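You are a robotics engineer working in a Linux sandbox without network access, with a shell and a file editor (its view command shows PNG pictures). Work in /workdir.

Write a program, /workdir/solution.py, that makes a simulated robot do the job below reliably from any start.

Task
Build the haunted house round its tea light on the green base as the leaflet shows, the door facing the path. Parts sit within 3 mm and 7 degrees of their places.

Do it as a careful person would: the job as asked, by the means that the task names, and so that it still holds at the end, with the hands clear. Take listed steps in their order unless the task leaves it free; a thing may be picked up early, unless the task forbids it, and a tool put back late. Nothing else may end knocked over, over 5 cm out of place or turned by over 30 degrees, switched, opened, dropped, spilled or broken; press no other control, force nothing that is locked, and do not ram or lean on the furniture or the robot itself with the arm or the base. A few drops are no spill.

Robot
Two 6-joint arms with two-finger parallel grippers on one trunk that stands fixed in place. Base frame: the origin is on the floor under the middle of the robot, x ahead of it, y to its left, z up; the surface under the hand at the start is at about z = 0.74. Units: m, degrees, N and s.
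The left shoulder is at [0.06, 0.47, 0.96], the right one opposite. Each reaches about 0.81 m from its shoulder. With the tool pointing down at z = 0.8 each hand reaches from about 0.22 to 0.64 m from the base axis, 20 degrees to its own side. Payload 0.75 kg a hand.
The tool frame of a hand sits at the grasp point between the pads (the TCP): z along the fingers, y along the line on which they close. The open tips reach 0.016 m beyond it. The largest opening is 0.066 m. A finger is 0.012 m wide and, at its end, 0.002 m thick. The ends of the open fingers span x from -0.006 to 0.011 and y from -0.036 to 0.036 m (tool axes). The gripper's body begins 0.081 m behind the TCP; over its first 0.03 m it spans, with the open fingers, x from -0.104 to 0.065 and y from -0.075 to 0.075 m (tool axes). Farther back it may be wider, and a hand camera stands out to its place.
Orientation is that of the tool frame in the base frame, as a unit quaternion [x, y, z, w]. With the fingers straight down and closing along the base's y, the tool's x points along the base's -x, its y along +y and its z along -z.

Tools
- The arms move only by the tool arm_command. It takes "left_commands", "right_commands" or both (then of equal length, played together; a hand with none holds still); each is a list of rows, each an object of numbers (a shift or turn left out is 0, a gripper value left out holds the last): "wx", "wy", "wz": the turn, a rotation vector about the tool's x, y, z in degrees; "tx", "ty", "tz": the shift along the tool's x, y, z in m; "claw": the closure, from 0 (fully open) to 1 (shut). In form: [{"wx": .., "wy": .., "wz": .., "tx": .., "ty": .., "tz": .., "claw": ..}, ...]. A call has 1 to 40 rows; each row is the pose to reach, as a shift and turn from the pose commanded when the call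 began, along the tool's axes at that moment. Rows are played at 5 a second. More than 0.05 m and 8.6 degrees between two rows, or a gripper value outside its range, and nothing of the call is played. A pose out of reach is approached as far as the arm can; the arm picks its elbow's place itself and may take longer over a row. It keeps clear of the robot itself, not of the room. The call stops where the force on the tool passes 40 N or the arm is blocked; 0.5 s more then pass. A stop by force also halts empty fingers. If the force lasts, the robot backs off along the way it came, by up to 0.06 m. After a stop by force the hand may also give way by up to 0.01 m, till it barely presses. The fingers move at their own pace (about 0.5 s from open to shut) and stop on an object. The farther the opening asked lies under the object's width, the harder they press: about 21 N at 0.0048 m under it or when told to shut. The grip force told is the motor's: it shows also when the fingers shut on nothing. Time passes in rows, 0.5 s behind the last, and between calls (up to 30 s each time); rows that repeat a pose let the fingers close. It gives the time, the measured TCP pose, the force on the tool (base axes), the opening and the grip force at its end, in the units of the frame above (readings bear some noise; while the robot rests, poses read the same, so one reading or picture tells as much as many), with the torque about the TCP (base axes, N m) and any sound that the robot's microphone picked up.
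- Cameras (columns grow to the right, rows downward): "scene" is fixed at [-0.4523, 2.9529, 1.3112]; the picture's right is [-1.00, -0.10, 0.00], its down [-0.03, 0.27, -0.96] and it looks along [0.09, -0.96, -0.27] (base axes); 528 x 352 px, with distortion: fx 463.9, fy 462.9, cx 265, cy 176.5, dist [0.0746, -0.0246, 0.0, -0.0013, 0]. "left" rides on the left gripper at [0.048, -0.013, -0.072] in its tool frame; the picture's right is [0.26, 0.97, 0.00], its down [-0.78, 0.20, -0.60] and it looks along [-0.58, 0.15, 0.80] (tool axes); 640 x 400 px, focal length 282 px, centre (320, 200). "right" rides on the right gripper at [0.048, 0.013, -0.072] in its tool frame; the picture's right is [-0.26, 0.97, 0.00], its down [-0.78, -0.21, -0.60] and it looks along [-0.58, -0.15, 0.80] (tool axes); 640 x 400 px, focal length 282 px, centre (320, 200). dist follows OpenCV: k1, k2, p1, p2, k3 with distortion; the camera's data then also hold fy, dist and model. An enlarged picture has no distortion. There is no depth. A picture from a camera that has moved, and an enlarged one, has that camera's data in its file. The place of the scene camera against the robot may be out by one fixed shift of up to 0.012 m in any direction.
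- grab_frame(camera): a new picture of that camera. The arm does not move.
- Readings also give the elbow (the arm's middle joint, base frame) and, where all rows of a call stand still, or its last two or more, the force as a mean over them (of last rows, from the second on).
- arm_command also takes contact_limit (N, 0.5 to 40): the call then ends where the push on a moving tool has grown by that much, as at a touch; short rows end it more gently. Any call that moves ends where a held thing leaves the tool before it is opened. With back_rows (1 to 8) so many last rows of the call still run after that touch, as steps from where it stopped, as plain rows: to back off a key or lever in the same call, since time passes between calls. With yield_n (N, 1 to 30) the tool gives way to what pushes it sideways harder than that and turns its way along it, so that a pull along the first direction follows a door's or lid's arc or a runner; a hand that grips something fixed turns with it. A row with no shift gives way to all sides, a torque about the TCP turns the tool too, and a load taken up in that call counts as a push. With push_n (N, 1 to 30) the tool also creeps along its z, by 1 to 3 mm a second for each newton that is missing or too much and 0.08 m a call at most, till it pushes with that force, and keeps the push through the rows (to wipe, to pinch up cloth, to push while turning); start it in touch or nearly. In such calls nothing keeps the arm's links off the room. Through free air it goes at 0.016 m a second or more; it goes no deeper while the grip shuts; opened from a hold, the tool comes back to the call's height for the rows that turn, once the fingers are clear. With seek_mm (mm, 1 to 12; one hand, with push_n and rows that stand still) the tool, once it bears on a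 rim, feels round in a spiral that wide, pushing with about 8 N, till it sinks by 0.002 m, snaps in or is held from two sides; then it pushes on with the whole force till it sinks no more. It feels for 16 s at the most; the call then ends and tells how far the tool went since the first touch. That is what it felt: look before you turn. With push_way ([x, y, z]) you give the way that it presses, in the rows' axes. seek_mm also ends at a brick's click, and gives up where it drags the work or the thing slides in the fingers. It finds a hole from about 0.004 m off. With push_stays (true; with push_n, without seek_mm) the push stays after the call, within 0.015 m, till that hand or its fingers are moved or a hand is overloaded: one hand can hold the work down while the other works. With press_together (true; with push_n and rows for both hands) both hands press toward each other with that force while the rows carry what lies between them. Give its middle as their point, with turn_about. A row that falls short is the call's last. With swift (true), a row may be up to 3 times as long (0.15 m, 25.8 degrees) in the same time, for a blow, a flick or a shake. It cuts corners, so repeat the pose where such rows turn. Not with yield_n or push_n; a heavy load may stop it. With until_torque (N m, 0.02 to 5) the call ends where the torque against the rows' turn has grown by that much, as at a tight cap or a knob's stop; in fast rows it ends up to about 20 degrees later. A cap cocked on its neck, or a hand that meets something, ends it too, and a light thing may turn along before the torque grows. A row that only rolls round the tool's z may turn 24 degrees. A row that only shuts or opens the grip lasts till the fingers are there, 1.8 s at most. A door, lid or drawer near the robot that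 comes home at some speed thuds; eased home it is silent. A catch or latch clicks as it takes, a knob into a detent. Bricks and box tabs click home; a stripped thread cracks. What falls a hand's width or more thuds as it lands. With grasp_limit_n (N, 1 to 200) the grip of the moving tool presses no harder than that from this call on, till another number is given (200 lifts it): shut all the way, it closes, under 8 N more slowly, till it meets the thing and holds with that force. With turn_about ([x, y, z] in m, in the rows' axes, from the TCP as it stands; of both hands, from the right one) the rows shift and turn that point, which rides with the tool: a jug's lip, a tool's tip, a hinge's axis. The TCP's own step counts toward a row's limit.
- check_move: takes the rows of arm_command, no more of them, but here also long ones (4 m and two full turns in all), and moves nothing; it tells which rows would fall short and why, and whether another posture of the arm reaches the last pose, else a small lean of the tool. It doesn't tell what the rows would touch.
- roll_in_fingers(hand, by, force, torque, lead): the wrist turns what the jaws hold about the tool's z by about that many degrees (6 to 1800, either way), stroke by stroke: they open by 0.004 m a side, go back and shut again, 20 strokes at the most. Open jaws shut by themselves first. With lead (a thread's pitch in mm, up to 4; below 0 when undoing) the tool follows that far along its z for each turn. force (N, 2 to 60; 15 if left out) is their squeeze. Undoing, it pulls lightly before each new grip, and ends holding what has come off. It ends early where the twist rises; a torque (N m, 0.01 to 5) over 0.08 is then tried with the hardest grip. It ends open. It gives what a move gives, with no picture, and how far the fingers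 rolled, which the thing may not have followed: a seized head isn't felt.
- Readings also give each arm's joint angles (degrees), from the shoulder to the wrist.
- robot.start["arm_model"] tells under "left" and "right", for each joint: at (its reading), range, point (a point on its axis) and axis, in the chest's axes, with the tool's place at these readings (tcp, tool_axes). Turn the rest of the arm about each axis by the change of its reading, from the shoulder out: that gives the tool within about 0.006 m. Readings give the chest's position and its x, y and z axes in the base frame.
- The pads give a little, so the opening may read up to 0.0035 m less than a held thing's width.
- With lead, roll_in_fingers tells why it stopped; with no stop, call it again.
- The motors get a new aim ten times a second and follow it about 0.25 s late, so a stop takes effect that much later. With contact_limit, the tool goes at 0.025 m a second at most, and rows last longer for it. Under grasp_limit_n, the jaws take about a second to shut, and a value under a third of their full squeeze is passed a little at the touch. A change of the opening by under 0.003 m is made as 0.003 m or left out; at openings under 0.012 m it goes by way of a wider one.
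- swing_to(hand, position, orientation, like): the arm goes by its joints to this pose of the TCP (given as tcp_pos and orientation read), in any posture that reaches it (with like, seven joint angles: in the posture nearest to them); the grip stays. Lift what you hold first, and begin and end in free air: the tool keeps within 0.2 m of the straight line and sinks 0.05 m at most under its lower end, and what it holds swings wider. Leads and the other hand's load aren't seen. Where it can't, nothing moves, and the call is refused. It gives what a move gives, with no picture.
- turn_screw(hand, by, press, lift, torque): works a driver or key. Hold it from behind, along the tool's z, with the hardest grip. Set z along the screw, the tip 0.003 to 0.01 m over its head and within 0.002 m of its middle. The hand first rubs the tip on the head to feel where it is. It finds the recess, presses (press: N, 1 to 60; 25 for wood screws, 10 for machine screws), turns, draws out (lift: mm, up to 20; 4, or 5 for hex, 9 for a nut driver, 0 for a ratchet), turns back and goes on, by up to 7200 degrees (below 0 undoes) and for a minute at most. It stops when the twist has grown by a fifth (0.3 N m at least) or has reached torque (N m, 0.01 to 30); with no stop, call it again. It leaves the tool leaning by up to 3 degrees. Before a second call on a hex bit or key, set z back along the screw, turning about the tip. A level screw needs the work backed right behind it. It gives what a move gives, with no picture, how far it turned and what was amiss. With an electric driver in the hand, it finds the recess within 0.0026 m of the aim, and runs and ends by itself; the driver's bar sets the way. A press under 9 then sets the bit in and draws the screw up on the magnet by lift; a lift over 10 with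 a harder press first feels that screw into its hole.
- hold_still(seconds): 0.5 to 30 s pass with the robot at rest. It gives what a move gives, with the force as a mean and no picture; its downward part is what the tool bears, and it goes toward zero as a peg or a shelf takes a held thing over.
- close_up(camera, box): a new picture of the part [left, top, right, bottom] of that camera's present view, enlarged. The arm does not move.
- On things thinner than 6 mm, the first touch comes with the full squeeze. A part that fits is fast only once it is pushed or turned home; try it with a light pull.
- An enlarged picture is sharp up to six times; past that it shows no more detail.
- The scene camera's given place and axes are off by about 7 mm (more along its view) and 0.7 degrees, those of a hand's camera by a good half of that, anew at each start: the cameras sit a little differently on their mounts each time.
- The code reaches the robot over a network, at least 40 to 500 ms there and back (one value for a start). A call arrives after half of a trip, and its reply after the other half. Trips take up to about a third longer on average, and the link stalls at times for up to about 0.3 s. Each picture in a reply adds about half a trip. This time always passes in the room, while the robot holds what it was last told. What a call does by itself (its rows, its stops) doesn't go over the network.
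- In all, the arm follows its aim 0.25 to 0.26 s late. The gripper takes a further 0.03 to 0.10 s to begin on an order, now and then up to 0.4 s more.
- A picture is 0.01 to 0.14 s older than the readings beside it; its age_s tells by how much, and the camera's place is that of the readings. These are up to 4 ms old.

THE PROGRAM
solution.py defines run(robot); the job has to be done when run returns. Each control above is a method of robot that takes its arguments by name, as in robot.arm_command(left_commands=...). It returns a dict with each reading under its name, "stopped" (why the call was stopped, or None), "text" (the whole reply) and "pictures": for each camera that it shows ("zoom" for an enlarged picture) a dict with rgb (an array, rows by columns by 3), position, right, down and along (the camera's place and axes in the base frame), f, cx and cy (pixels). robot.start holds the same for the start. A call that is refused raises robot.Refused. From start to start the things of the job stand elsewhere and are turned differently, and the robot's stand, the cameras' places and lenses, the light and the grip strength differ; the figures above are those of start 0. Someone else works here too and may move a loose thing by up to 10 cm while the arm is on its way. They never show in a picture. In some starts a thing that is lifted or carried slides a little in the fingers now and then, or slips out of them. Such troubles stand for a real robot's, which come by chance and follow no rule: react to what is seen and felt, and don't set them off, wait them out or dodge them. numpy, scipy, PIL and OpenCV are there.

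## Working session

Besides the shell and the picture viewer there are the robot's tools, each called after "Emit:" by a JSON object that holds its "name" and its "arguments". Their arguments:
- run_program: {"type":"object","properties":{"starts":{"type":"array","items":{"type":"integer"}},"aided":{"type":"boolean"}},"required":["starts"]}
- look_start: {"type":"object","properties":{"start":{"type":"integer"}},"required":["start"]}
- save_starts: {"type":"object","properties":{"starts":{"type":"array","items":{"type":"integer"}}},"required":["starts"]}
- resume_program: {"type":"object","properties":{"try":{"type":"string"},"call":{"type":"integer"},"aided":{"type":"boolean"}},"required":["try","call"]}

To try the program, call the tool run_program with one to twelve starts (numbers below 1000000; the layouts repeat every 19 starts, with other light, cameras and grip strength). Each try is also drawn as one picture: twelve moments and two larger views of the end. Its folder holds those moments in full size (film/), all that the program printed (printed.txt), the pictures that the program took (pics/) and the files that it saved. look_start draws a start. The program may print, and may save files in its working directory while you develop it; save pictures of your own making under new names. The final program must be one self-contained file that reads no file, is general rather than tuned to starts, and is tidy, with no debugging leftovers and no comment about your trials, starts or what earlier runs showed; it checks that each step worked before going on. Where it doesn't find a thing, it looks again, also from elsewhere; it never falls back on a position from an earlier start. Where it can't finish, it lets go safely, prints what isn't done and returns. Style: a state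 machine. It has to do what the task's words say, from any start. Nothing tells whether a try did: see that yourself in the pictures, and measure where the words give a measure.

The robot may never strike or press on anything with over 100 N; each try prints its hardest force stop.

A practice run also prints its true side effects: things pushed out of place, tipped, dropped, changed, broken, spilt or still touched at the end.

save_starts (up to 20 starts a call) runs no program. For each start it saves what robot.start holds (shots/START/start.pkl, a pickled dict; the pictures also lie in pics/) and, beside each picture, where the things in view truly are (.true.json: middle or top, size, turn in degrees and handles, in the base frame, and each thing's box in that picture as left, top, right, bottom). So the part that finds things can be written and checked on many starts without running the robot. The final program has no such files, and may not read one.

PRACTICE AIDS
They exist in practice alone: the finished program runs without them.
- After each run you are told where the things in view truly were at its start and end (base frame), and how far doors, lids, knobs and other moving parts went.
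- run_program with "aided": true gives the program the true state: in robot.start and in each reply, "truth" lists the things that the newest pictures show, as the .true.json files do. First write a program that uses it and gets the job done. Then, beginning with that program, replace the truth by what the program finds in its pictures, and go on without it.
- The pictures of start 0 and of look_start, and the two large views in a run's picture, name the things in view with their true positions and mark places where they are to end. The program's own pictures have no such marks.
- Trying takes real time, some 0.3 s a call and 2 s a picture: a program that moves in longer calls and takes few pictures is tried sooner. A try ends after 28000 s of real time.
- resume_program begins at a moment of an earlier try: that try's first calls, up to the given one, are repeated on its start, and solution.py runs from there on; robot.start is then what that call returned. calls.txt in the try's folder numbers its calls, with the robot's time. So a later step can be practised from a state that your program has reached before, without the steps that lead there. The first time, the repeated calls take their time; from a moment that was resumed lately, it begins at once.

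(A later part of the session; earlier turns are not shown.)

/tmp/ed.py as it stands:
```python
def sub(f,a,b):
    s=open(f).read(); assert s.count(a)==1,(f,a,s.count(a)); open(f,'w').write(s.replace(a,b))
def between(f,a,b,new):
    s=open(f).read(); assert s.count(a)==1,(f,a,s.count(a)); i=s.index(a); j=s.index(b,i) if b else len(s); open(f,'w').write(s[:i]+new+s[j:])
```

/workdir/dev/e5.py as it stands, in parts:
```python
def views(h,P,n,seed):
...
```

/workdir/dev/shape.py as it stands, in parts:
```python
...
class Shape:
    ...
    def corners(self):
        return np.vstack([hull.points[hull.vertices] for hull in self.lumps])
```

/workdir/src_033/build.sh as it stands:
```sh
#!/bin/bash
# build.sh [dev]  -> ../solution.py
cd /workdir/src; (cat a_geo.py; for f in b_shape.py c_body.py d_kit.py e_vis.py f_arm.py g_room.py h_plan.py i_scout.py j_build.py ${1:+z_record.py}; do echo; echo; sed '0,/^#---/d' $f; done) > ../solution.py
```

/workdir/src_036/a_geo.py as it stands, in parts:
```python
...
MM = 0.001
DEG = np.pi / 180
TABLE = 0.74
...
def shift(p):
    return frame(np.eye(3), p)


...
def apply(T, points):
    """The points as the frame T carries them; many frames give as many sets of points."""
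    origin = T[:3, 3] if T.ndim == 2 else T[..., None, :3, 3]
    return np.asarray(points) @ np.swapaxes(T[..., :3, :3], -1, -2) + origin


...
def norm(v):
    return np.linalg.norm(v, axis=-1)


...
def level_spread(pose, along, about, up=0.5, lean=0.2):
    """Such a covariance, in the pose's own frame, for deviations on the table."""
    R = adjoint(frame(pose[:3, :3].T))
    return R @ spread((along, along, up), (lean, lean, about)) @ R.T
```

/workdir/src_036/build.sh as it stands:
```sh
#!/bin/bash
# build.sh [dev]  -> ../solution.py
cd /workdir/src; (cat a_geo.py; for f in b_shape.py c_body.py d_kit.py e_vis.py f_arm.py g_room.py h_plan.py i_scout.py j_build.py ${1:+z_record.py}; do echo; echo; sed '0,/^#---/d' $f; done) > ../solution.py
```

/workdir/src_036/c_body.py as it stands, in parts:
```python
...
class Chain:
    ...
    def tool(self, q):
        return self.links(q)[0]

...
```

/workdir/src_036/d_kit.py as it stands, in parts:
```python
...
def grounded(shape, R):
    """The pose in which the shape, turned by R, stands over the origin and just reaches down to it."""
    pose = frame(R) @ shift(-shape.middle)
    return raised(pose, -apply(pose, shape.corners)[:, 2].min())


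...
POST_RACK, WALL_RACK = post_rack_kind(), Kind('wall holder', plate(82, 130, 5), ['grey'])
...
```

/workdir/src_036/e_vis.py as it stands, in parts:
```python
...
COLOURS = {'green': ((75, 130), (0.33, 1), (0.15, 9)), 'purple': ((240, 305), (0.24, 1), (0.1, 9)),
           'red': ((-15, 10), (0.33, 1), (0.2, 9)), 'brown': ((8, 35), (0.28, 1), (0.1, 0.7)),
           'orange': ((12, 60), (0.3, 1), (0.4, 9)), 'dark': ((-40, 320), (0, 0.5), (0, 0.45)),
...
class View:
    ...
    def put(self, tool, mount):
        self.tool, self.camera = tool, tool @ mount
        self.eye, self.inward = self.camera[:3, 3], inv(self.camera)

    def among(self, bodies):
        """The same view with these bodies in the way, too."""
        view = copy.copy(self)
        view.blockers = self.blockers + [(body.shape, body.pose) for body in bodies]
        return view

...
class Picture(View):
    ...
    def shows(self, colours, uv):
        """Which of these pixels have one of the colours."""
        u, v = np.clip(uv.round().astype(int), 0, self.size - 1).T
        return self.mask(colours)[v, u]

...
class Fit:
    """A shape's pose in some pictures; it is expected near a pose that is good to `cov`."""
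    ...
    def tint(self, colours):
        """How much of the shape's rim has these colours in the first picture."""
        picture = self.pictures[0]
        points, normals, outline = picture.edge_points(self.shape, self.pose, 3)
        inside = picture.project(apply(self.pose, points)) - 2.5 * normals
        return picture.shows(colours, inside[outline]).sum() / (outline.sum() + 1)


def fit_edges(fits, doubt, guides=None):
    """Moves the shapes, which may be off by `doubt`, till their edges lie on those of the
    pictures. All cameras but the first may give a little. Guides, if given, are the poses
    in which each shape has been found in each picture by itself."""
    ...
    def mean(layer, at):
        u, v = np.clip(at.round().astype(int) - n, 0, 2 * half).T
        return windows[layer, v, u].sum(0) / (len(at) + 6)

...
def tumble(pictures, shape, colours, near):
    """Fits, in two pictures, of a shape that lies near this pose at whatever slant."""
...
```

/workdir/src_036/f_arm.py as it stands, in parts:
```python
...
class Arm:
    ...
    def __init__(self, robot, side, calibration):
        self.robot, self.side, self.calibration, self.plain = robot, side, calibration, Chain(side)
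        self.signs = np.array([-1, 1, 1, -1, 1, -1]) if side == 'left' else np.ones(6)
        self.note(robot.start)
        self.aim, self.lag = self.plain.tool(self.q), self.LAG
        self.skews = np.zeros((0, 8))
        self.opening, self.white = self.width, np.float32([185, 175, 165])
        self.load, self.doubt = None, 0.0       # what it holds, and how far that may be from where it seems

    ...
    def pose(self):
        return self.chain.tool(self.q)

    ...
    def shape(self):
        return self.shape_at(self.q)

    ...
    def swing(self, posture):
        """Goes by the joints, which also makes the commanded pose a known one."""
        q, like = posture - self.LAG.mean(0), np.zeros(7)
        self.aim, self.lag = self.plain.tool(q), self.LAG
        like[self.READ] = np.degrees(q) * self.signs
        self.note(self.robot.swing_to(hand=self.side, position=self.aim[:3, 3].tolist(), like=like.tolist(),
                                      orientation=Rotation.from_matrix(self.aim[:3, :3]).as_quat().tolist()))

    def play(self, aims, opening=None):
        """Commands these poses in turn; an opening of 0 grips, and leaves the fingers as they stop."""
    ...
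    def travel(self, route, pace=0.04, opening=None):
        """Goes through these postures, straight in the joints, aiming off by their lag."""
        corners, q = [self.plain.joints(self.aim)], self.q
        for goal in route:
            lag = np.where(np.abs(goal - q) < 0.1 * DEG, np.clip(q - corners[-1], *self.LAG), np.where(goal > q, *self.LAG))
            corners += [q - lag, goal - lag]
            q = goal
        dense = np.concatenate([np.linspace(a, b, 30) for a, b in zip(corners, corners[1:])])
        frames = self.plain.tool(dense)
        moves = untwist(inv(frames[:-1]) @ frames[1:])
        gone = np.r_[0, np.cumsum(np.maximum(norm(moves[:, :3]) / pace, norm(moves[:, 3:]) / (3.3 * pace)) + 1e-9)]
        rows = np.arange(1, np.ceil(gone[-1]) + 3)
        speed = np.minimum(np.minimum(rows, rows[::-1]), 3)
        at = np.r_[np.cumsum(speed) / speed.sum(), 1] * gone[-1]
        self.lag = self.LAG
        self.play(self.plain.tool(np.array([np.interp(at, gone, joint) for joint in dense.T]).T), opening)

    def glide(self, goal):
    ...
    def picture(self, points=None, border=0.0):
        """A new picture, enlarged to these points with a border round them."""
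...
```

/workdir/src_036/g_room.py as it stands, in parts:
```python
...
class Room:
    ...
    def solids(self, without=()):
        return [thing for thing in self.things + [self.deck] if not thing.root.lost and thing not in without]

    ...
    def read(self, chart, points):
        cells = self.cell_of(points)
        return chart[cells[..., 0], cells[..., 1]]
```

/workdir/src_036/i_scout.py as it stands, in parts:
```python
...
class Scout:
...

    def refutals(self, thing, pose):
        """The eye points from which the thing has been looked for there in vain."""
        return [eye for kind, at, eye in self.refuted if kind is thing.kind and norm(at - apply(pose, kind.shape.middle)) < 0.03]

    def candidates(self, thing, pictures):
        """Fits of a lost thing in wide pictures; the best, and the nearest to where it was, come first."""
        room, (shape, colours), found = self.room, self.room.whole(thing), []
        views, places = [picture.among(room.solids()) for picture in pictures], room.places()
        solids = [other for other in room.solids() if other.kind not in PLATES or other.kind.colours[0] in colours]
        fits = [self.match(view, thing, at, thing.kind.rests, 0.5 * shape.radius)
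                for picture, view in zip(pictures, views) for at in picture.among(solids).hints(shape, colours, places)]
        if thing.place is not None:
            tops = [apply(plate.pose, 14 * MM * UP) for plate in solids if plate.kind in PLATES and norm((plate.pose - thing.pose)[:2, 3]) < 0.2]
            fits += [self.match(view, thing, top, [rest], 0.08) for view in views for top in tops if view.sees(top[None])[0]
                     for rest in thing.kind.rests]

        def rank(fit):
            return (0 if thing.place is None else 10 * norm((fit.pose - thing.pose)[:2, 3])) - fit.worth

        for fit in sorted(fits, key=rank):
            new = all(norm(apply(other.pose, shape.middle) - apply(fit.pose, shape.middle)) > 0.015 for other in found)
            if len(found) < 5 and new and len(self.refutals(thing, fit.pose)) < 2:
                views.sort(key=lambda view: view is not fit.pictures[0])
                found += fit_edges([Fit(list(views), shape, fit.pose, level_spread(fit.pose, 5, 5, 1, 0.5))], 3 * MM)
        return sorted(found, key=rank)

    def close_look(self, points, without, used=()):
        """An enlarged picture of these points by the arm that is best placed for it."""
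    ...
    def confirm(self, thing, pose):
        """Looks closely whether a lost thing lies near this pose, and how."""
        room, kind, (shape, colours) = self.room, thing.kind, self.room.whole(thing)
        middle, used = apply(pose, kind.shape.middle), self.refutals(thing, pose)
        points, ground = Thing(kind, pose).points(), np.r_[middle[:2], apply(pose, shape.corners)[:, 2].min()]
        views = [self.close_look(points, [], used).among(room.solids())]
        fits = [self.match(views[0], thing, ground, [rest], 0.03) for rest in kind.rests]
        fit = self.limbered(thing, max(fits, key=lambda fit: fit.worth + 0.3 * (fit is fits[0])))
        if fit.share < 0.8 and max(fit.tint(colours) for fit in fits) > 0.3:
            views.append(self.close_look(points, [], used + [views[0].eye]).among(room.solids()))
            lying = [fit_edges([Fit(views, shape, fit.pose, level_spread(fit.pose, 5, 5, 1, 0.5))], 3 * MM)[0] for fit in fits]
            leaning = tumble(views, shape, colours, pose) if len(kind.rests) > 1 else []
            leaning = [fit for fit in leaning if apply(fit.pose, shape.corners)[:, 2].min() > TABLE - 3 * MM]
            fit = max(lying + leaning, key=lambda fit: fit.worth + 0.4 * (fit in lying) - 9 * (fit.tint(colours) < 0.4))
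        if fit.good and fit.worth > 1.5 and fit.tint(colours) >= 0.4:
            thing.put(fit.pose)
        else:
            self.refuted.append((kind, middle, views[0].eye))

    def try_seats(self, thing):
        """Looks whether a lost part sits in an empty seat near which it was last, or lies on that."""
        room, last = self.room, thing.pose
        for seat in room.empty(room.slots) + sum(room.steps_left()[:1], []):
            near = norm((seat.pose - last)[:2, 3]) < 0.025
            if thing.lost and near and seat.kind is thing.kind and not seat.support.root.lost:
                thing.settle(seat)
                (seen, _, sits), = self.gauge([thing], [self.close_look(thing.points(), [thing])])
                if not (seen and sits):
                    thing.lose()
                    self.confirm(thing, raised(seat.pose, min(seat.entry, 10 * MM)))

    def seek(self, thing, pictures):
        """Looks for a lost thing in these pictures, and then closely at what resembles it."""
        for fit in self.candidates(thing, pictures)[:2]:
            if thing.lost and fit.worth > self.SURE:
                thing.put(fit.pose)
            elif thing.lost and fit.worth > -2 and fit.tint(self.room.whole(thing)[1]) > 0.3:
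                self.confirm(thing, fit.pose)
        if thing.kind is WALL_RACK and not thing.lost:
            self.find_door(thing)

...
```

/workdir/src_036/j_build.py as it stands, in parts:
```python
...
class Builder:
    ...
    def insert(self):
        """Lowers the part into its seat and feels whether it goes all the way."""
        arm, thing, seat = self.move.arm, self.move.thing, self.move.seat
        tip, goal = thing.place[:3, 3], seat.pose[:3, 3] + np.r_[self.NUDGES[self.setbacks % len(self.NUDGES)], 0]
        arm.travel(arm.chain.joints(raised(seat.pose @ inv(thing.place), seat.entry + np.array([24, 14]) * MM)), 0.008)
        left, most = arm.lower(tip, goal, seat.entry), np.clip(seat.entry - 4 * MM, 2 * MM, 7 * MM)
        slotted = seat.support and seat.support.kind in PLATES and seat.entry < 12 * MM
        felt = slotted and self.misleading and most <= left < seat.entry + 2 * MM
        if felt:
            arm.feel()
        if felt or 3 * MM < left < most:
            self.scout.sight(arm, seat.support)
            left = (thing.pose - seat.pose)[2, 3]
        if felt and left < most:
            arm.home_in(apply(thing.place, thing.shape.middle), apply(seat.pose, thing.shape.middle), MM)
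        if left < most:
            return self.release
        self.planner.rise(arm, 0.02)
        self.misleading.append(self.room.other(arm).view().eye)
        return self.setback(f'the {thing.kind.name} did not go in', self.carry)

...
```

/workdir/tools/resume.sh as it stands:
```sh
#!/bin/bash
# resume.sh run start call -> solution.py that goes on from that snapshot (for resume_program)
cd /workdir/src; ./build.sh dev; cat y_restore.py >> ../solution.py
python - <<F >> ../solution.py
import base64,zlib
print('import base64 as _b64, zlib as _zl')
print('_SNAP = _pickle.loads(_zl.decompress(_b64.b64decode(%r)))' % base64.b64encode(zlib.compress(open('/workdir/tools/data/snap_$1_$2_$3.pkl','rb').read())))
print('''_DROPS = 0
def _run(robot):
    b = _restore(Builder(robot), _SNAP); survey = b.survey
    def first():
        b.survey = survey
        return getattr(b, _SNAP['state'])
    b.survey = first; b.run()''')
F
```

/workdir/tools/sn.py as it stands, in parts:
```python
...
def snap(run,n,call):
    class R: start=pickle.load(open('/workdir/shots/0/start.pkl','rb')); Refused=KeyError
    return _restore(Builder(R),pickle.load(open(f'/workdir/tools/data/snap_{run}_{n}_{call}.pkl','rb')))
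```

```bash
cd /workdir/tools; cat t48.py; echo ------; cat t49.py; echo -----; cat t50.py; echo ----; cat rp.py; cat replay.py; diff ../src/z_record.py ../src_036/z_record.py; ls data | tail -20
```

```text
"""lag q - q_aim after each move, by direction"""
from rp import *
import glob
from f_arm import *
np.set_printoptions(precision=2,suppress=True,linewidth=200)
def lags(d):
    L=pickle.load(open(d+'/log.pkl','rb')); arms={}
    class R: start=L[0][2]
    for s in SIDES: arms[s]=Arm(R,s,Calibration())
    out=[]
    for i,(n,k,r) in enumerate(L):
        if not isinstance(r,dict) or n not in('arm_command','swing_to'): continue
        s=k.get('hand') or list(k)[0].split('_')[0]; a=arms[s]; q0=a.q; a.note(r)
        if n=='swing_to': a.aim=frame(Rotation.from_quat(k['orientation']).as_matrix(),k['position']); continue
        w=k[s+'_commands'][-1]; a.aim=a.aim@twist(np.array([w.get(x,0) for x in('tx','ty','tz','wx','wy','wz')])*np.r_[1,1,1,DEG,DEG,DEG])
        if r['stopped'] or 'push_n' in k: continue
        out.append((i,s,len(k[s+'_commands']),(a.q-q0)/DEG,(a.q-a.plain.joints(a.aim))/DEG,a.q/DEG,a.borne))
    return out
if __name__=='__main__':
  if len(sys.argv)>2:
    for i,s,n,mv,lag,q,f in lags(sys.argv[1]):
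        if int(sys.argv[2])<=i<=int(sys.argv[3]): print(i,s,n,'moved',mv,'lag',lag,'q',q.round(),f)
  else:
    for d in sorted(glob.glob(sys.argv[1])):
        O=lags(d); line=d[-12:]
        for s in SIDES:
            M=np.array([np.r_[o[3],o[4]] for o in O if o[1]==s and o[2]<=3 and abs(o[6])<4])
            line+=' '+s[0]+' '+' '.join('j%d %5.2f/%5.2f'%(j,np.median(M[M[:,j]>.15,6+j]),np.median(M[M[:,j]<-.15,6+j])) for j in (1,2,4))
        print(line)
------
from t48 import *
f='/tmp/lags.pkl'
if not os.path.exists(f): pickle.dump({d:lags(d) for d in sorted(glob.glob('../runs/03[236]_*')+glob.glob('../runs/029_*'))},open(f,'wb'))
D=pickle.load(open(f,'rb')); LAG=Arm.LAG/DEG
def ev(rule,gain,tie=0):
    E=[[[] for _ in range(6)] for _ in range(2)]
    for d,O in D.items():
        for s in SIDES:
            band=LAG.copy(); since=9
            for i,side,n,mv,lag,q,fz in O:
                if side!=s: continue
                since=0 if n>3 else since+1
                for j in range(6):
                    if 1<=since<=2 and abs(mv[j])>.15 and abs(fz)<3: k=int(mv[j]<0); E[k][j].append(lag[j]-band[k,j])
                    if rule(n,mv[j],fz,q):
                        k=int(mv[j]<0); e=gain*np.clip(lag[j]-band[k,j],-1,1); band[k,j]+=e; band[1-k,j]+=tie*e
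    return ' '.join('j%d %.2f/%.2f(%.2f)'%(j,np.sqrt(np.mean(np.square(E[0][j]))),np.sqrt(np.mean(np.square(E[1][j]))),np.percentile(E[0][j],99.5)) for j in range(5))
print('const    ',ev(lambda *a:False,0))
for g in (.05,.1,.2):
  for tie in (0,1):
    print('slides',g,tie,ev(lambda n,m,f,q:n<=3 and abs(m)>.1 and abs(f)<3,g,tie))
    print('travel',g,tie,ev(lambda n,m,f,q:n>3 and abs(m)>1,g,tie))
    print('all   ',g,tie,ev(lambda n,m,f,q:abs(m)>(.1 if n<=3 else 1) and abs(f)<3,g,tie))
-----
import glob,re
for d in sorted(glob.glob('../runs/02[6-9]_*')+glob.glob('../runs/03*_*')):
    try: T=open(d+'/trace.txt').read().split('\n')
    except: continue
    M=[];tum=None
    for i,l in enumerate(T):
        m=re.search(r'match l(\d+) s(\S+) n(\d+) w(\S+) t(\S+)',l)
        if m: M.append((float(m[4]),m[0][6:]))
        m=re.search(r'tumble \[(.*?)\] l(\d+) s(\S+) n(\d+) w(\S+) t(\S+)',l)
        if m: tum=(float(m[5]),m[0][7:])
        if 'cand ' in l: M=[];tum=None
        m=re.search(r'confirm ([a-z ]+) (True|False)(.*)',l)
        if m and M:
            best=max(max(M)[0],tum[0] if tum else -9)
            if m[2]=='True' and best<3.3 or m[2]=='False' and best>1.9:
                nxt=next((x for x in T[i+1:] if 'SETBACK' in x or '== carry' in x or 'give_up' in x),'')
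                print(d[8:11],d[17:],l[:4],m[1][:7],m[2],'|',max(M)[1],'|',tum and tum[1],'|',nxt[5:45] if m[2]=='True' else '')
            M=[];tum=None
----
"""offline helpers: recorded runs, overlays"""
import sys,pickle,glob,json,os,cv2,re
sys.path.insert(0,'/workdir/src')
import numpy as np
from PIL import Image
np.set_printoptions(precision=2,suppress=True,linewidth=200)
def rundir(n): return glob.glob(f'/workdir/runs/{n:03d}_*')[0] if isinstance(n,int) else n
def runs(k): return sorted(glob.glob(f'/workdir/runs/{k:03d}_*'),key=lambda d:int(d.split('start')[1]))
def load(d):
    L=pickle.load(open(d+'/log.pkl','rb'))
    F=sorted([f for f in glob.glob(d+'/pics/*.png') if not os.path.basename(f).startswith('000_')],key=lambda f:int(os.path.basename(f).split('_')[0]))
    for i,(name,kw,r) in enumerate(L):
        if isinstance(r,dict):
            for k,p in r['pictures'].items(): p['file']=f'{d}/pics/000_{k}.png' if i==0 else F.pop(0) if F else None
    return L
def withrgb(r):
    r=dict(r); r['pictures']={k:dict(p,rgb=np.array(Image.open(p['file']).convert('RGB'))) for k,p in r['pictures'].items()}; return r
class End(BaseException): pass
class Replay:
    class Refused(Exception): pass
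    def __init__(s,d,until=10**9): s.L=load(d); s.start=withrgb(s.L[0][2]); s.i=0; s.until=until
    def __getattr__(s,name):
        def call(**kw):
            s.i+=1
            if s.i>=len(s.L) or s.i>s.until: raise End('end')
            n,k,r=s.L[s.i]
            if n!=name: raise End(f'diverged at {s.i}: {n} vs {name}')
            if isinstance(r,str): raise s.Refused(r)
            return withrgb(r)
        return call
def pictures(d,M,cal=None):
    """all pictures of a run as M.Picture"""
    R=Replay(d); cal=cal or M.Calibration(); arms={s:M.Arm(R,s,cal) for s in M.SIDES}; out=[]
    for i,(n,kw,r) in enumerate(R.L):
        if not i or isinstance(r,str): continue
        if n in('grab_frame','close_up'):
            a=arms[kw['camera']]; a.opening=a.width
            class One:
                def grab_frame(s,camera): return {'pictures':{camera:list(withrgb(r)['pictures'].values())[0]}}
            a.robot=One(); p=a.picture(); p.call=i; p.zoom=n=='close_up'; out.append(p)
        else:
            for s,a in arms.items():
                if s+'_tcp_pos' in r: a.note(r)
    return out
def sheet(ims,cols,out='/workdir/pics/a.png',sc=1):
    ims=[cv2.resize(i,None,fx=sc,fy=sc,interpolation=cv2.INTER_AREA) if sc!=1 else i for i in ims]
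    H=max(i.shape[0] for i in ims);W=max(i.shape[1] for i in ims)
    S=np.zeros((H*((len(ims)+cols-1)//cols),W*cols,3),np.uint8)
    for k,i in enumerate(ims): S[H*(k//cols):H*(k//cols)+i.shape[0],W*(k%cols):W*(k%cols)+i.shape[1]]=i
    if os.path.exists(out): os.remove(out)
    Image.fromarray(S).save(out)
def overlay(P,items,text='',spacing=3,im=None):
    from a_geo import apply
    im=(P.rgb if im is None else im).copy(); cols=[(255,0,255),(0,255,255),(255,255,0),(255,80,0),(0,120,255)]
    for i,(sh,T) in enumerate(items):
        pts,n,o=P.edge_points(sh,T,spacing)
        for u,v in P.project(apply(T,pts)): im[int(round(v)),int(round(u))]=cols[i%5]
    im=np.ascontiguousarray(im[::-1,::-1]); cv2.putText(im,text,(4,16),0,0.55,(0,255,0),2); return im
def loadpic(f):
    p=json.load(open(f[:-4]+'.json')); p={k:(np.array(v) if isinstance(v,list) else v) for k,v in p.items()}
    p['rgb']=np.array(Image.open(f).convert('RGB')); return p
def pictures0(d,M,cal=None):
    """from the picture files alone (open fingers)"""
    n=int(d.split('start')[1]); st=pickle.load(open(f'/workdir/shots/{n}/start.pkl','rb'))
    class R: start=st
    cal=cal or M.Calibration(); arms={s:M.Arm(R,s,cal) for s in M.SIDES}; out=[]; side='left'
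    for f in sorted(glob.glob(d+'/pics/*.png')):
        i,k=os.path.basename(f)[:-4].split('_')
        if i=='000': continue
        if k!='zoom': side=k
        p=loadpic(f); u,_,vt=np.linalg.svd(np.c_[p['right'],p['down'],p['along']])
        q=M.Chain(side).joints(M.frame(u@vt,p['position']-arms[side].skew)@M.inv(M.MOUNT[side]))
        P=M.Picture(p,side,q,cal.chains[side].tool(q),cal.chains[side].mount,M.finger_shape(0.066),arms[side].white); arms[side].white=P.white; P.call=int(i); P.zoom=k=='zoom'; out.append(P)
    return out
def pics19(n,M):
    cal=M.Calibration(); e,B=pickle.load(open('/workdir/tools/cal19.pkl','rb'))[n]; cal.adopt(e,B,None)
    return pictures0(f'/workdir/runs/019_start{n}',M,cal),cal
def truth(n):
    out=[]
    for f in sorted(glob.glob(f'/workdir/shots/{n%19}/pics/*.true.json')):
        for x in json.load(open(f))['things']:
            if not any(x['name']==y['name'] and x['centre']==y['centre'] for y in out): out.append(x)
    return out
"""replay(d, until) with the run's own solution.py; returns the module"""
from rp import *
import importlib.util
def module(d):
    spec=importlib.util.spec_from_file_location('sol',d+'/solution.py'); S=importlib.util.module_from_spec(spec); sys.modules['sol']=S; spec.loader.exec_module(S); return S
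def replay(S,d,until=10**9):
    R=Replay(d,until); init=S.Builder.__init__
    def keep(s,r): init(s,r); S.B=s
    S.Builder.__init__=keep
    try: S.run(R)
    except End as e: print('replay',e,R.i)
    return S.B
78c78
< _DROPS = 3
---
> _DROPS = 0
83,90d82
<     if _DROPS == 3:
<         due = [BAT, TREE, STONE]; picks = Planner.picks
<         fav = {BAT: int(rng.choice([7, 7, 8])), TREE: int(rng.choice([7, 8, 9])), STONE: int(rng.choice([6, 7]))}
<         def favouring(self, thing, *a):
<             out = picks(self, thing, *a)
<             if thing.kind in fav and not thing.upright and len(self.shunned) < 2: out[-1][..., np.arange(len(thing.kind.grips)) // 74 != fav[thing.kind]] += 3
<             return out
<         Planner.picks = favouring
fall_1_3.pkl
fall_2_0.pkl
fall_2_3.pkl
fall_3_0.pkl
fall_3_3.pkl
fall_4_0.pkl
fall_4_3.pkl
fall_5_0.pkl
fall_5_3.pkl
fall_6_0.pkl
fall_6_3.pkl
fall_7_0.pkl
fall_7_3.pkl
fall_8_0.pkl
fall_8_3.pkl
fall_9_0.pkl
fall_9_3.pkl
snap_33_159_543.pkl
snap_33_159_567.pkl
snap_33_163_543.pkl
```

```bash
cd /workdir/runs; for n in 167 175 177; do echo == $n; grep -nE "DROPPED|== search|give_up|SETBACK" 036_start$n/trace.txt | tail -8 | cut -c1-120; done; cd ../tools; OMP_NUM_THREADS=1 python t49.py
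```

```text
== 167
609: 740 SETBACK dropped
612: 745 == search t=1309 cpu=248
686: 793 SETBACK stopped in row 15 (right hand): the held thing left the tool; the commanded pose is now the measured on
689: 798 == search t=1456 cpu=314
774: 858 DROPPED tree row 15/26 at [291.7 62.7 877.5]
775: 860 SETBACK dropped
778: 865 == search t=1631 cpu=381
926: 952 == give_up t=1954 cpu=579
== 175
463: 705 SETBACK dropped
466: 710 == search t=1385 cpu=276
529: 779 SETBACK the tree did not go in
567: 817 SETBACK the gravestone was not gripped well
590: 842 DROPPED gravestone row 7/14 at [375.6 -1.2 841.3]
591: 844 SETBACK dropped
594: 849 == search t=1679 cpu=318
715: 920 == give_up t=1880 cpu=415
== 177
24:  44 == search t=115 cpu=11
327: 518 DROPPED bat row 13/31 at [332.0 -107.6 832.9]
328: 520 SETBACK dropped
331: 525 == search t=1024 cpu=167
388: 600 DROPPED gravestone row 10/34 at [369.3 -121.3 831.7]
389: 602 SETBACK dropped
392: 607 == search t=1227 cpu=203
528: 698 == give_up t=1562 cpu=380
const     j0 0.20/0.13(0.90) j1 0.24/0.68(0.75) j2 0.31/0.38(1.26) j3 0.34/0.33(1.25) j4 0.32/0.24(0.83)
slides 0.05 0 j0 0.19/0.13(0.89) j1 0.21/0.67(0.73) j2 0.30/0.36(1.17) j3 0.34/0.32(1.20) j4 0.30/0.23(0.80)
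travel 0.05 0 j0 0.20/0.13(0.89) j1 0.20/0.64(0.63) j2 0.30/0.36(1.17) j3 0.34/0.33(1.22) j4 0.30/0.22(0.79)
all    0.05 0 j0 0.19/0.13(0.87) j1 0.19/0.64(0.65) j2 0.29/0.35(1.09) j3 0.33/0.32(1.19) j4 0.29/0.22(0.79)
slides 0.05 1 j0 0.20/0.13(0.90) j1 0.21/0.66(0.73) j2 0.30/0.36(1.08) j3 0.34/0.33(1.25) j4 0.31/0.24(0.89)
travel 0.05 1 j0 0.19/0.13(0.84) j1 0.21/0.64(0.64) j2 0.30/0.36(1.13) j3 0.33/0.31(1.25) j4 0.31/0.23(0.79)
all    0.05 1 j0 0.19/0.13(0.84) j1 0.20/0.63(0.66) j2 0.29/0.35(1.06) j3 0.33/0.31(1.23) j4 0.31/0.23(0.83)
slides 0.1 0 j0 0.19/0.12(0.88) j1 0.21/0.67(0.69) j2 0.30/0.36(1.12) j3 0.34/0.32(1.22) j4 0.30/0.24(0.82)
travel 0.1 0 j0 0.20/0.13(0.85) j1 0.19/0.63(0.58) j2 0.29/0.36(1.11) j3 0.33/0.32(1.18) j4 0.30/0.22(0.78)
all    0.1 0 j0 0.19/0.13(0.83) j1 0.18/0.63(0.61) j2 0.29/0.35(1.04) j3 0.32/0.31(1.19) j4 0.29/0.22(0.80)
slides 0.1 1 j0 0.19/0.13(0.89) j1 0.21/0.66(0.71) j2 0.30/0.36(1.06) j3 0.34/0.33(1.30) j4 0.32/0.24(0.91)
travel 0.1 1 j0 0.19/0.13(0.81) j1 0.22/0.62(0.69) j2 0.30/0.35(1.07) j3 0.32/0.31(1.18) j4 0.31/0.22(0.79)
all    0.1 1 j0 0.19/0.13(0.81) j1 0.20/0.61(0.69) j2 0.29/0.35(1.03) j3 0.32/0.31(1.15) j4 0.31/0.22(0.85)
slides 0.2 0 j0 0.19/0.12(0.85) j1 0.20/0.67(0.69) j2 0.30/0.36(0.98) j3 0.34/0.33(1.25) j4 0.30/0.24(0.83)
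travel 0.2 0 j0 0.20/0.14(0.82) j1 0.19/0.61(0.57) j2 0.29/0.37(1.10) j3 0.32/0.31(0.99) j4 0.30/0.21(0.77)
all    0.2 0 j0 0.19/0.13(0.81) j1 0.17/0.62(0.54) j2 0.29/0.35(1.02) j3 0.30/0.30(0.93) j4 0.29/0.21(0.77)
slides 0.2 1 j0 0.19/0.14(0.88) j1 0.21/0.66(0.72) j2 0.31/0.36(1.03) j3 0.34/0.33(1.31) j4 0.32/0.25(0.91)
travel 0.2 1 j0 0.19/0.14(0.76) j1 0.22/0.58(0.71) j2 0.30/0.35(1.06) j3 0.31/0.30(1.02) j4 0.30/0.21(0.80)
all    0.2 1 j0 0.19/0.14(0.76) j1 0.20/0.57(0.66) j2 0.29/0.34(1.02) j3 0.30/0.29(1.02) j4 0.31/0.21(0.84)
```

```bash
cd /workdir/tools; export OMP_NUM_THREADS=1; (nohup sh -c "python snap.py 36 167 865:search; python snap.py 36 177 607:search" > /tmp/s1.log 2>&1 &); (nohup python snap.py 36 175 849:search > /tmp/s2.log 2>&1 &); cat /tmp/ed.py; cat ../src/g_room.py
```

```text
def sub(f,a,b):
    s=open(f).read(); assert s.count(a)==1,(f,a,s.count(a)); open(f,'w').write(s.replace(a,b))
def between(f,a,b,new):
    s=open(f).read(); assert s.count(a)==1,(f,a,s.count(a)); i=s.index(a); j=s.index(b,i) if b else len(s); open(f,'w').write(s[:i]+new+s[j:])
from f_arm import *
#---
# ---------------------------------------------------------------- the room

Body = collections.namedtuple('Body', 'shape pose berth')


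class Thing:
    """A thing at a place on its parent: a holder, a part of the house, an arm, or else the room."""

    def __init__(self, kind, place=None, parent=None):
        self.kind, self.shape, self.place, self.parent = kind, kind.shape, place, parent
        self.berth = {LEAFLET: 8 * MM, DECK: 4 * MM}.get(kind, 0)
        self.lost = place is None
        self.seat = None

    @property
    def pose(self):
        return self.parent.pose @ self.place if self.parent else self.place

    @property
    def root(self):
        """The thing at the bottom of its stack."""
        return self.parent.root if isinstance(self.parent, Thing) else self

    @property
    def upright(self):
        return lean_of(self.pose) < 12 * DEG

    def under(self, other):
        """Whether this is the other thing or bears it."""
        return other is self or isinstance(other.parent, Thing) and self.under(other.parent)

    def put(self, pose, parent=None):
        self.parent, self.seat, self.lost = parent, None, False
        self.correct(pose)

    def correct(self, pose):
        self.place = inv(self.parent.pose) @ pose if self.parent else pose

    def settle(self, seat):
        self.place, self.parent, self.seat, self.lost = seat.spot, seat.support, seat, False
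        return self

    def lose(self):
        self.put(self.pose)
        self.lost = True

    def points(self, most=40):
        balls = self.kind.balls
        return apply(self.pose, balls[np.linspace(0, len(balls) - 1, most).astype(int), :3])


class Seat:
    """Where a part is to go: a spot on a support, or on the table if that is None."""

    def __init__(self, kind, support, spot, entry=0.0):
        self.kind, self.support, self.spot, self.entry = kind, support, spot, entry

    @property
    def pose(self):
        return self.support.pose @ self.spot if self.support else self.spot


class Room:
    """What is known of the things, the arms and the table."""

    CELL = 5 * MM
    AXES = np.arange(0.15, 0.85, CELL), np.arange(-0.62, 0.62, CELL)

    def __init__(self, arms):
        self.arms = arms
        self.things = [Thing(kind) for kind in (BASE, LEAFLET, WALL_RACK, POST_RACK, STOREY, ROOF, LIGHT, CHIMNEY, CHIMNEY)]
        self.base, self.leaflet, self.deck = *self.things[:2], Thing(DECK, np.eye(4))
        self.slots = [Seat(kind, rack, place, 10 * MM) for rack in self.things for kind, place in RACKED.get(rack.kind, [])]
        self.things += [Thing(slot.kind).settle(slot) for slot in self.slots]
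        self.steps = [[Seat(kind, self.every(support)[0], place, kind.entry) for kind, support, place in step]
                      for step in STEPS]
        self.cells = level(grid(*self.AXES), TABLE)
        self.bare = np.zeros([len(axis) for axis in self.AXES], bool)
        self.clutter = np.full(self.bare.shape, 0.025)          # how high unknown things may stand

    def every(self, kind):
        return [thing for thing in self.things if thing.kind is kind]

    def empty(self, seats):
        return [seat for seat in seats if all(thing.seat is not seat for thing in self.things)]

    def steps_left(self):
        return [self.empty(step) for step in self.steps if self.empty(step)]

    def spare(self, kind):
        """The things of this kind that aren't yet part of the house."""
        return [thing for thing in self.every(kind) if not any(thing.seat in step for step in self.steps)]

    def parts_for(self, seats):
        return list(dict.fromkeys(thing for seat in seats for thing in self.spare(seat.kind)))

    @contextlib.contextmanager
    def supposing(self):
        """Whatever is done to the things within is forgotten afterwards."""
        states = [dict(vars(thing)) for thing in self.things]
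        yield
        for thing, state in zip(self.things, states):
            vars(thing).update(state)

    def other(self, arm):
        return self.arms[arm is self.arms[0]]

    def holder(self):
        return next((arm for arm in self.arms if arm.load), None)

    def solids(self, without=()):
        return [thing for thing in self.things + [self.deck] if not thing.root.lost and thing not in without]

    def stack(self, bottom, without=()):
        """A thing and all that it bears, but for the stacks of these others."""
        return [thing for thing in self.things if bottom.under(thing) and not thing.lost or thing is bottom
                if not any(other is not bottom and bottom.under(other) and other.under(thing) for other in without)]

    def whole(self, bottom, without=()):
        """The shape and the colours of such a stack."""
        shape, stack = Shape(), self.stack(bottom, without)
        for thing in stack:
            local = np.eye(4)
            step = thing
            while step is not bottom:
                local, step = step.place @ local, step.parent
            shape.join(thing.shape, local)
        return shape, sorted({colour for thing in stack for colour in thing.kind.colours})

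    def gaps(self, points, radii, bodies, table=True, enough=0.055):
        """The least gap, up to `enough`, between each set of balls and these bodies, or the table
        with what may be on it."""
        gap, squares = np.full(points.shape[:-1], enough), np.einsum('...k,...k', points, points)
        if table:
            gap = np.minimum(gap, points[..., 2] - TABLE - (radii > 0.01) * self.read(self.clutter, points) - radii)
        for body in bodies:
            shape, pose, reach = body.shape, body.pose, radii + body.berth
            middle = apply(pose, shape.middle)
            near = squares - points @ (2 * middle) < (shape.radius + reach + enough) ** 2 - middle @ middle
            if near.any():
                reach = np.broadcast_to(reach, near.shape)[near]
                gap[near] = np.minimum(gap[near], shape.clearance(apply(inv(pose), points[near]), reach + enough) - reach)
        return gap.min(-1)

    def clearance(self, arm, postures):
        """How clear the arm is of all else; it keeps high and near while things are unknown."""
        points, radii = arm.chain.body(postures, arm.balls())
        gap = self.gaps(points, radii, self.solids([arm.load]) + [self.other(arm)])
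        if any(thing.lost for thing in self.things):
            gap = np.minimum(gap, (points[..., 2] - radii).min(-1) - TABLE - 0.09)
        if self.leaflet.lost:
            gap = np.minimum(gap, 0.6 - (points[..., 0] + radii).max(-1))
        return gap

    def places(self):
        """Points all over the table and the plates on it, as far as an arm reaches."""
        reached = cdist(self.cells[:, :2], [at[:2] for at in SHOULDER.values()]).min(1) < 0.78
        places = self.cells[reached & ((self.cells[:, :2] > WORKTOP[0] - 0.02) & (self.cells[:, :2] < WORKTOP[1])).all(1)]
        for plate in self.solids():
            if plate.kind in PLATES:
                places[plate.shape.clearance(apply(inv(plate.pose), places + 5 * MM * UP)) < 0, 2] += 14 * MM
        return places

    def chart(self, pictures):
        """Notes where these pictures show the table bare, or a known thing on it."""
        for picture in pictures:
            seen = picture.among([self.leaflet] * (not self.leaflet.lost)).sees(self.cells)
            self.bare.ravel()[seen] |= picture.shows(['table'], picture.project(self.cells[seen]))
        self.bare |= self.distances(self.solids([self.leaflet, self.deck])) < 0.02
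        self.clutter = np.where(self.leeway([]) < 0.025, 0.025, 0.002)

    def distances(self, things):
        """A map of how far the cells of the table are from these things."""
        covered = np.zeros(self.bare.shape, np.uint8)
        for thing in things:
            cv2.fillConvexPoly(covered, cv2.convexHull(self.cell_of(apply(thing.pose, thing.shape.corners))[:, ::-1]), 1)
        return cv2.distanceTransform(1 - covered, cv2.DIST_L2, 5) * self.CELL

    def leeway(self, things):
        """The same, but also from all that isn't bare table."""
        bare = cv2.morphologyEx(self.bare.astype(np.uint8), cv2.MORPH_CLOSE, np.ones((5, 5)))
        bare[[0, -1]] = bare[:, [0, -1]] = 0
        return np.minimum(cv2.distanceTransform(bare, cv2.DIST_L2, 5) * self.CELL, self.distances(things))

    def cell_of(self, points):
        cells = (points[..., :2] - [axis[0] for axis in self.AXES]) / self.CELL
        return np.clip(cells.round(), 0, np.subtract(self.bare.shape, 1)).astype(np.int32)

    def read(self, chart, points):
        cells = self.cell_of(points)
        return chart[cells[..., 0], cells[..., 1]]
```

```bash
cd /workdir/src; python - <<'E'
exec(open('/tmp/ed.py').read())
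f='f_arm.py'
sub(f,"""        self.aim, self.lag = self.plain.tool(self.q), self.LAG
        self.skews""","""        self.aim = self.plain.tool(self.q)
        self.usual = self.lag = self.LAG        # this arm's lag on the whole, and in its present posture
        self.skews""")
sub(f,"""        q, like = posture - self.LAG.mean(0), np.zeros(7)
        self.aim, self.lag = self.plain.tool(q), self.LAG""","""        q, like = posture - self.usual.mean(0), np.zeros(7)
        self.aim, self.lag = self.plain.tool(q), self.usual""")
sub(f,'''straight in the joints, aiming off by their lag."""''','''straight in the joints, aiming off by their lag, which it learns."""''')
sub(f,"""            lag = np.where(np.abs(goal - q) < 0.1 * DEG, np.clip(q - corners[-1], *self.LAG), np.where(goal > q, *self.LAG))
""","""            leg, kept = goal - q, np.clip(q - corners[-1], *self.usual)
            lag = np.where(np.abs(leg) < 0.1 * DEG, kept, np.where(leg > 0, *self.usual))
""")
sub(f,"""        self.lag = self.LAG
        self.play(self.plain.tool(np.array([np.interp(at, gone, joint) for joint in dense.T]).T), opening)
""","""        self.lag = self.usual
        self.play(self.plain.tool(np.array([np.interp(at, gone, joint) for joint in dense.T]).T), opening)
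        surprise = np.clip(self.q - q, -DEG, DEG) * [leg > DEG, leg < -DEG]
        self.usual = self.lag = np.sort(self.usual + 0.2 * surprise, 0)
""")
sub('j_build.py',"np.array([24, 14]) * MM","np.array([30, 20]) * MM")
E
grep -n "LAG\|\.travel(" *.py | grep -v "^z_"; cat /tmp/s1.log /tmp/s2.log
```

```text
f_arm.py:73:    LAG = np.radians([[-0.14, 0.35, -0.05, -0.15, -0.21, -0.16], [0.14, 2.4, 0.75, 0.15, 0.21, 0.16]])
f_arm.py:82:        self.usual = self.lag = self.LAG        # this arm's lag on the whole, and in its present posture
f_arm.py:180:        self.travel(self.chain.joints(here @ twist(np.linspace(0, untwist(inv(here) @ goal), 5)[1:])), 0.012)
h_plan.py:466:                arm.travel(postures, pace)
j_build.py:52:                arm.travel([posture])
j_build.py:162:        move.arm.travel(move.arm.chain.joints(move.way[1:] @ inv(move.thing.place)), 0.009)
j_build.py:232:        arm.travel(arm.chain.joints(raised(seat.pose @ inv(thing.place), seat.entry + np.array([30, 20]) * MM)), 0.008)
x_noise.py:7:        lagm = Arm.LAG.copy(); R = []; LL = []
x_noise.py:21:            a.travel([a.chain.joints(raised(T, 0.06))]); a.travel(a.chain.joints(raised(T, np.array([0.024, 0.014]))), 0.008); E = []
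x_noise.py:24:            R.append(E); a.travel([a.chain.joints(raised(T, 0.06))])
x_noise.py:27:        a.travel([overviews(a)[0]])
x_survey.py:18:            if k: arm.travel([q])
x_survey.py:35:            arm.travel([q]); study(arm, base, 0.015, (0,))
x_survey.py:36:        arm.travel([views[s][0]])
```

```bash
cd /workdir/runs; sed -n 594,640p 036_start175/trace.txt | cut -c1-190; echo; sed -n 392,430p 036_start177/trace.txt | cut -c1-190
```

```text
 849 == search t=1679 cpu=318
 849    try_seats gravestone False
 851    cand gravestone [391 -12 740] l0 s0.66 w1.0 t0.97 | [342 -94 740] l0 s0.55 w0.0 t0.97 | [448 65 753] l90 s0.49 w-0.5 t0.47
 853       match l0 s0.46 n121 w-0.9 t0.53
 853       match l90 s0.42 n121 w-1.5 t0.51
 853       match l90 s0.41 n122 w-1.5 t0.50
 853       match l90 s0.83 n128 w3.1 t0.38
 853       match l90 s0.83 n127 w3.2 t0.37
 853    confirm gravestone False 
 855       match l0 s0.46 n112 w-1.0 t0.81
 855       match l90 s0.49 n121 w-0.7 t0.94
 855       match l90 s0.46 n123 w-1.0 t0.94
 855       match l90 s0.72 n43 w1.1 t0.98
 855       match l90 s0.71 n44 w1.1 t0.98
 857       tumble [348.1 -75.8 736.4] l90 s0.75 n108 w2.1 t0.99
 857    confirm gravestone False 
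 860    cand gravestone [238 -97 753] l90 s0.70 w1.0 t0.67 | [411 -37 752] l90 s0.56 w0.1 t0.50 | [394 0 740] l0 s0.47 w-1.0 t0.55
 862       match l0 s0.40 n119 w-1.7 t0.58
 862       match l90 s0.41 n119 w-1.5 t0.49
 862       match l90 s0.41 n119 w-1.6 t0.48
 862       match l90 s0.32 n144 w-2.8 t0.30
 862       match l90 s0.32 n144 w-2.7 t0.30
 864       tumble [262.3 -103.0 702.6] l88 s0.56 n191 w0.2 t0.99
 864    confirm gravestone False 
 865       match l0 s0.60 n48 w0.3 t0.41
 865       match l90 s0.36 n110 w-2.0 t0.19
 865       match l90 s0.35 n110 w-2.1 t0.19
 865       match l90 s0.78 n133 w2.7 t0.25
 865       match l90 s0.82 n133 w3.1 t0.24
 865    confirm gravestone False 
 869    cand gravestone [155 30 753] l90 s0.87 w2.2 t0.16 | [233 160 753] l90 s0.64 w0.7 t0.79 | [175 194 753] l90 s0.62 w0.7 t0.40
 871       match l0 s0.56 n74 w0.1 t0.00
 871       match l90 s0.44 n59 w-0.8 t0.00
 871       match l90 s0.46 n59 w-0.7 t0.00
 871       match l90 s0.24 n163 w-4.0 t0.03
 871       match l90 s0.25 n162 w-3.8 t0.03
 871    confirm gravestone False 
 875    cand gravestone [316 296 753] l90 s0.56 w0.1 t0.33 | [259 -232 753] l90 s0.51 w-0.4 t0.60 | [293 356 744] l90 s0.57 w0.1 t0.83
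 877       match l0 s0.20 n70 w-2.9 t0.01
 877       match l90 s0.28 n121 w-3.0 t0.04
 877       match l90 s0.28 n132 w-3.1 t0.03
 877       match l90 s0.22 n152 w-4.1 t0.21
 877       match l90 s0.21 n159 w-4.2 t0.03
 877    confirm gravestone False 
 879       match l0 s0.52 n75 w-0.3 t0.02
 879       match l90 s0.48 n71 w-0.6 t0.03
 879       match l90 s0.53 n71 w-0.1 t0.02

 607 == search t=1227 cpu=203
 607    try_seats gravestone False
 609    cand gravestone [475 -456 753] l90 s0.89 w2.5 t0.72 | [433 -74 740] l0 s0.45 w-1.3 t0.56 | [457 -119 744] l90 s0.41 w-1.9 t0.95
 611       match l0 s0.51 n130 w-0.4 t0.63
 611       match l90 s0.47 n138 w-0.9 t0.45
 611       match l90 s0.45 n135 w-1.2 t0.63
 611       match l90 s0.47 n154 w-1.0 t0.50
 611       match l90 s0.44 n151 w-1.4 t0.54
 613       tumble [449.8 -478.5 717.9] l41 s0.59 n189 w0.5 t0.65
 613    confirm gravestone False 
 615       match l0 s0.38 n116 w-1.9 t0.35
 615       match l90 s0.45 n71 w-0.8 t0.00
 615       match l90 s0.45 n70 w-0.9 t0.00
 615       match l90 s0.49 n31 w-0.4 t0.42
 615       match l90 s0.49 n47 w-0.4 t0.53
 617       tumble [436.6 -57.1 735.8] l76 s0.71 n52 w1.2 t0.14
 617    confirm gravestone False 
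 622    cand gravestone [181 -239 744] l90 s0.61 w0.6 t0.69 | [470 -462 753] l90 s0.70 w1.1 t0.62
 624       match l1 s0.39 n122 w-1.8 t0.06
 624       match l90 s0.37 n139 w-2.1 t0.10
 624       match l90 s0.38 n139 w-2.0 t0.12
 624       match l90 s0.33 n163 w-2.8 t0.02
 624       match l90 s0.34 n163 w-2.7 t0.02
 624    confirm gravestone False 
 626       match l0 s0.49 n117 w-0.7 t0.37
 626       match l90 s0.43 n126 w-1.3 t0.40
 626       match l90 s0.46 n128 w-1.0 t0.18
 626       match l90 s0.48 n149 w-0.8 t0.47
 626       match l90 s0.46 n149 w-1.0 t0.47
 628       tumble [446.2 -482.6 721.4] l53 s0.43 n213 w-1.7 t0.20
 628    confirm gravestone False 
 632    cand gravestone [430 -76 753] l90 s0.47 w-0.8 t0.37 | [602 -119 753] l90 s0.56 w0.1 t0.48 | [224 -87 753] l90 s0.47 w-1.0 t0.61
 633       match l0 s0.42 n93 w-1.2 t0.60
 633       match l90 s0.41 n107 w-1.5 t0.48
 633       match l90 s0.45 n106 w-1.1 t0.33
 633       match l90 s0.33 n17 w-0.9 t0.00
 633       match l90 s0.38 n20 w-0.8 t0.00
 635       tumble [396.9 -73.7 747.2] l98 s0.49 n130 w-0.7 t0.56
 635    confirm gravestone False 
```

```bash
cd /workdir/src; python - <<'E'
exec(open('/tmp/ed.py').read())
sub('e_vis.py',"'brown': ((8, 35), (0.28, 1), (0.1, 0.7))","'brown': ((8, 35), (0.28, 1), (0.1, 0.95))")
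sub('e_vis.py',"""        return picture.shows(colours, inside[outline]).sum() / (outline.sum() + 1)
""","""        return picture.shows(colours, inside[outline]).sum() / (outline.sum() + 1)

    def credit(self, colours):
        \"\"\"The worth, less what the colours say against the fit.\"\"\"
        return self.worth - 6 * max(0.4 - self.tint(colours), 0)
""")
between('i_scout.py',"        if fit.share < 0.8 and max(fit.tint(colours) for fit in fits) > 0.3:","    def try_seats","""        credit = fit.credit(colours)
        if (fit.share < 0.8 or credit < 2) and max(each.tint(colours) for each in fits) > 0.2:
            views.append(self.close_look(points, [], used + [views[0].eye]).among(room.solids()))
            lying = [self.steadied(views, shape, each.pose) for each in fits]
            leaning = tumble(views, shape, colours, pose) if len(kind.rests) > 1 else []
            fits = lying + [each for each in leaning if apply(each.pose, shape.corners)[:, 2].min() > TABLE - 3 * MM]
            credits = [each.credit(colours) - 0.6 * (each not in lying) for each in fits]
            fit, credit = fits[np.argmax(credits)], max(credits)
        if fit.good and credit > 1.5:
            thing.put(fit.pose)
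        else:
            self.refuted.append((kind, middle, views[0].eye))

""")
sub('i_scout.py',"found += fit_edges([Fit(list(views), shape, fit.pose, level_spread(fit.pose, 5, 5, 1, 0.5))], 3 * MM)","found.append(self.steadied(list(views), shape, fit.pose))")
sub('i_scout.py',"""    def refutals(self, thing, pose):""","""    def steadied(self, pictures, shape, pose):
        \"\"\"The fit in all of these pictures of a shape that was found in the first.\"\"\"
        return fit_edges([Fit(pictures, shape, pose, level_spread(pose, 5, 5, 1, 0.5))], 3 * MM)[0]

    def refutals(self, thing, pose):""")
sub('i_scout.py','''in these pictures, and then closely at what resembles it."""''','''in these pictures, then closely at what resembles it and under where it was."""''')
sub('i_scout.py',"""        if thing.kind is WALL_RACK and not thing.lost:""","""        if thing.lost and thing.place is not None:
            places, middle = self.room.places(), apply(thing.pose, thing.shape.middle)
            below = shift(places[norm((places - middle)[:, :2]).argmin()]) @ grounded(thing.shape, thing.pose[:3, :3])
            if not self.refutals(thing, below):
                self.confirm(thing, below)
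        if thing.kind is WALL_RACK and not thing.lost:""")
E
sed -n '/def confirm/,/def try_seats/p' i_scout.py; cat /tmp/s1.log /tmp/s2.log; cat y_restore.py
```

```text
    def confirm(self, thing, pose):
        """Looks closely whether a lost thing lies near this pose, and how."""
        room, kind, (shape, colours) = self.room, thing.kind, self.room.whole(thing)
        middle, used = apply(pose, kind.shape.middle), self.refutals(thing, pose)
        points, ground = Thing(kind, pose).points(), np.r_[middle[:2], apply(pose, shape.corners)[:, 2].min()]
        views = [self.close_look(points, [], used).among(room.solids())]
        fits = [self.match(views[0], thing, ground, [rest], 0.03) for rest in kind.rests]
        fit = self.limbered(thing, max(fits, key=lambda fit: fit.worth + 0.3 * (fit is fits[0])))
        credit = fit.credit(colours)
        if (fit.share < 0.8 or credit < 2) and max(each.tint(colours) for each in fits) > 0.2:
            views.append(self.close_look(points, [], used + [views[0].eye]).among(room.solids()))
            lying = [self.steadied(views, shape, each.pose) for each in fits]
            leaning = tumble(views, shape, colours, pose) if len(kind.rests) > 1 else []
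            fits = lying + [each for each in leaning if apply(each.pose, shape.corners)[:, 2].min() > TABLE - 3 * MM]
            credits = [each.credit(colours) - 0.6 * (each not in lying) for each in fits]
            fit, credit = fits[np.argmax(credits)], max(credits)
        if fit.good and credit > 1.5:
            thing.put(fit.pose)
        else:
            self.refuted.append((kind, middle, views[0].eye))

    def try_seats(self, thing):
#---
def _restore(b, s):
    r = b.room; seats = r.slots + sum(r.steps, []); arms = {a.side: a for a in r.arms}
    b.calibration.adopt(*s['cal'][:3]); b.calibration.views = s['cal'][3]; r.bare, r.clutter = s['bare'], s['clutter']
    ref = lambda p: None if p is None else arms[p] if isinstance(p, str) else r.things[p]
    seat = lambda k, t: None if k is None else seats[k] if isinstance(k, int) else Seat(t.kind, None, k)
    for t, (lost, place, parent, k) in zip(r.things, s['things']):
        t.lost, t.place, t.parent, t.seat = lost, place, ref(parent), seat(k, t)
        if isinstance(parent, str): arms[parent].load = t
    for a, v in zip(r.arms, s['arms']): vars(a).update(v)
    vars(b).update(s['builder'])
    if s['move']:
        c, a, t, k, *rest = s['move']; b.move = Move(c, ref(a), ref(t), seat(k, ref(t)), *rest)
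    return b
```

```bash
sleep 200; cat /tmp/s1.log /tmp/s2.log; ls /workdir/tools/data | grep snap
```

```text
Setback: the base was not gripped well
Setback: the base is not where it was
Setback: stopped in row 6 (left hand): the held thing left the tool; the commanded pose is now the measured one
test drop bat [522 3 769]
Setback: dropped
test drop tree [488 156 835]
Setback: dropped
Setback: the tree did not go in
Setback: the gravestone was not gripped well
test drop gravestone [376 -1 841]
Setback: dropped
saved 849 search
replay done 849
snap_33_159_543.pkl
snap_33_159_567.pkl
snap_33_163_543.pkl
snap_36_175_849.pkl
```

```bash
cd /workdir/tools; ./resume.sh 36 175 849; python -c "import ast;ast.parse(open('/workdir/solution.py').read())"; sed -n 848,851p ../runs/036_start175/calls.txt | cut -c1-150
```

```text
848 1677.8 s arm_command
849 1679.1 s arm_command
850 1679.3 s grab_frame
851 1679.5 s grab_frame
```

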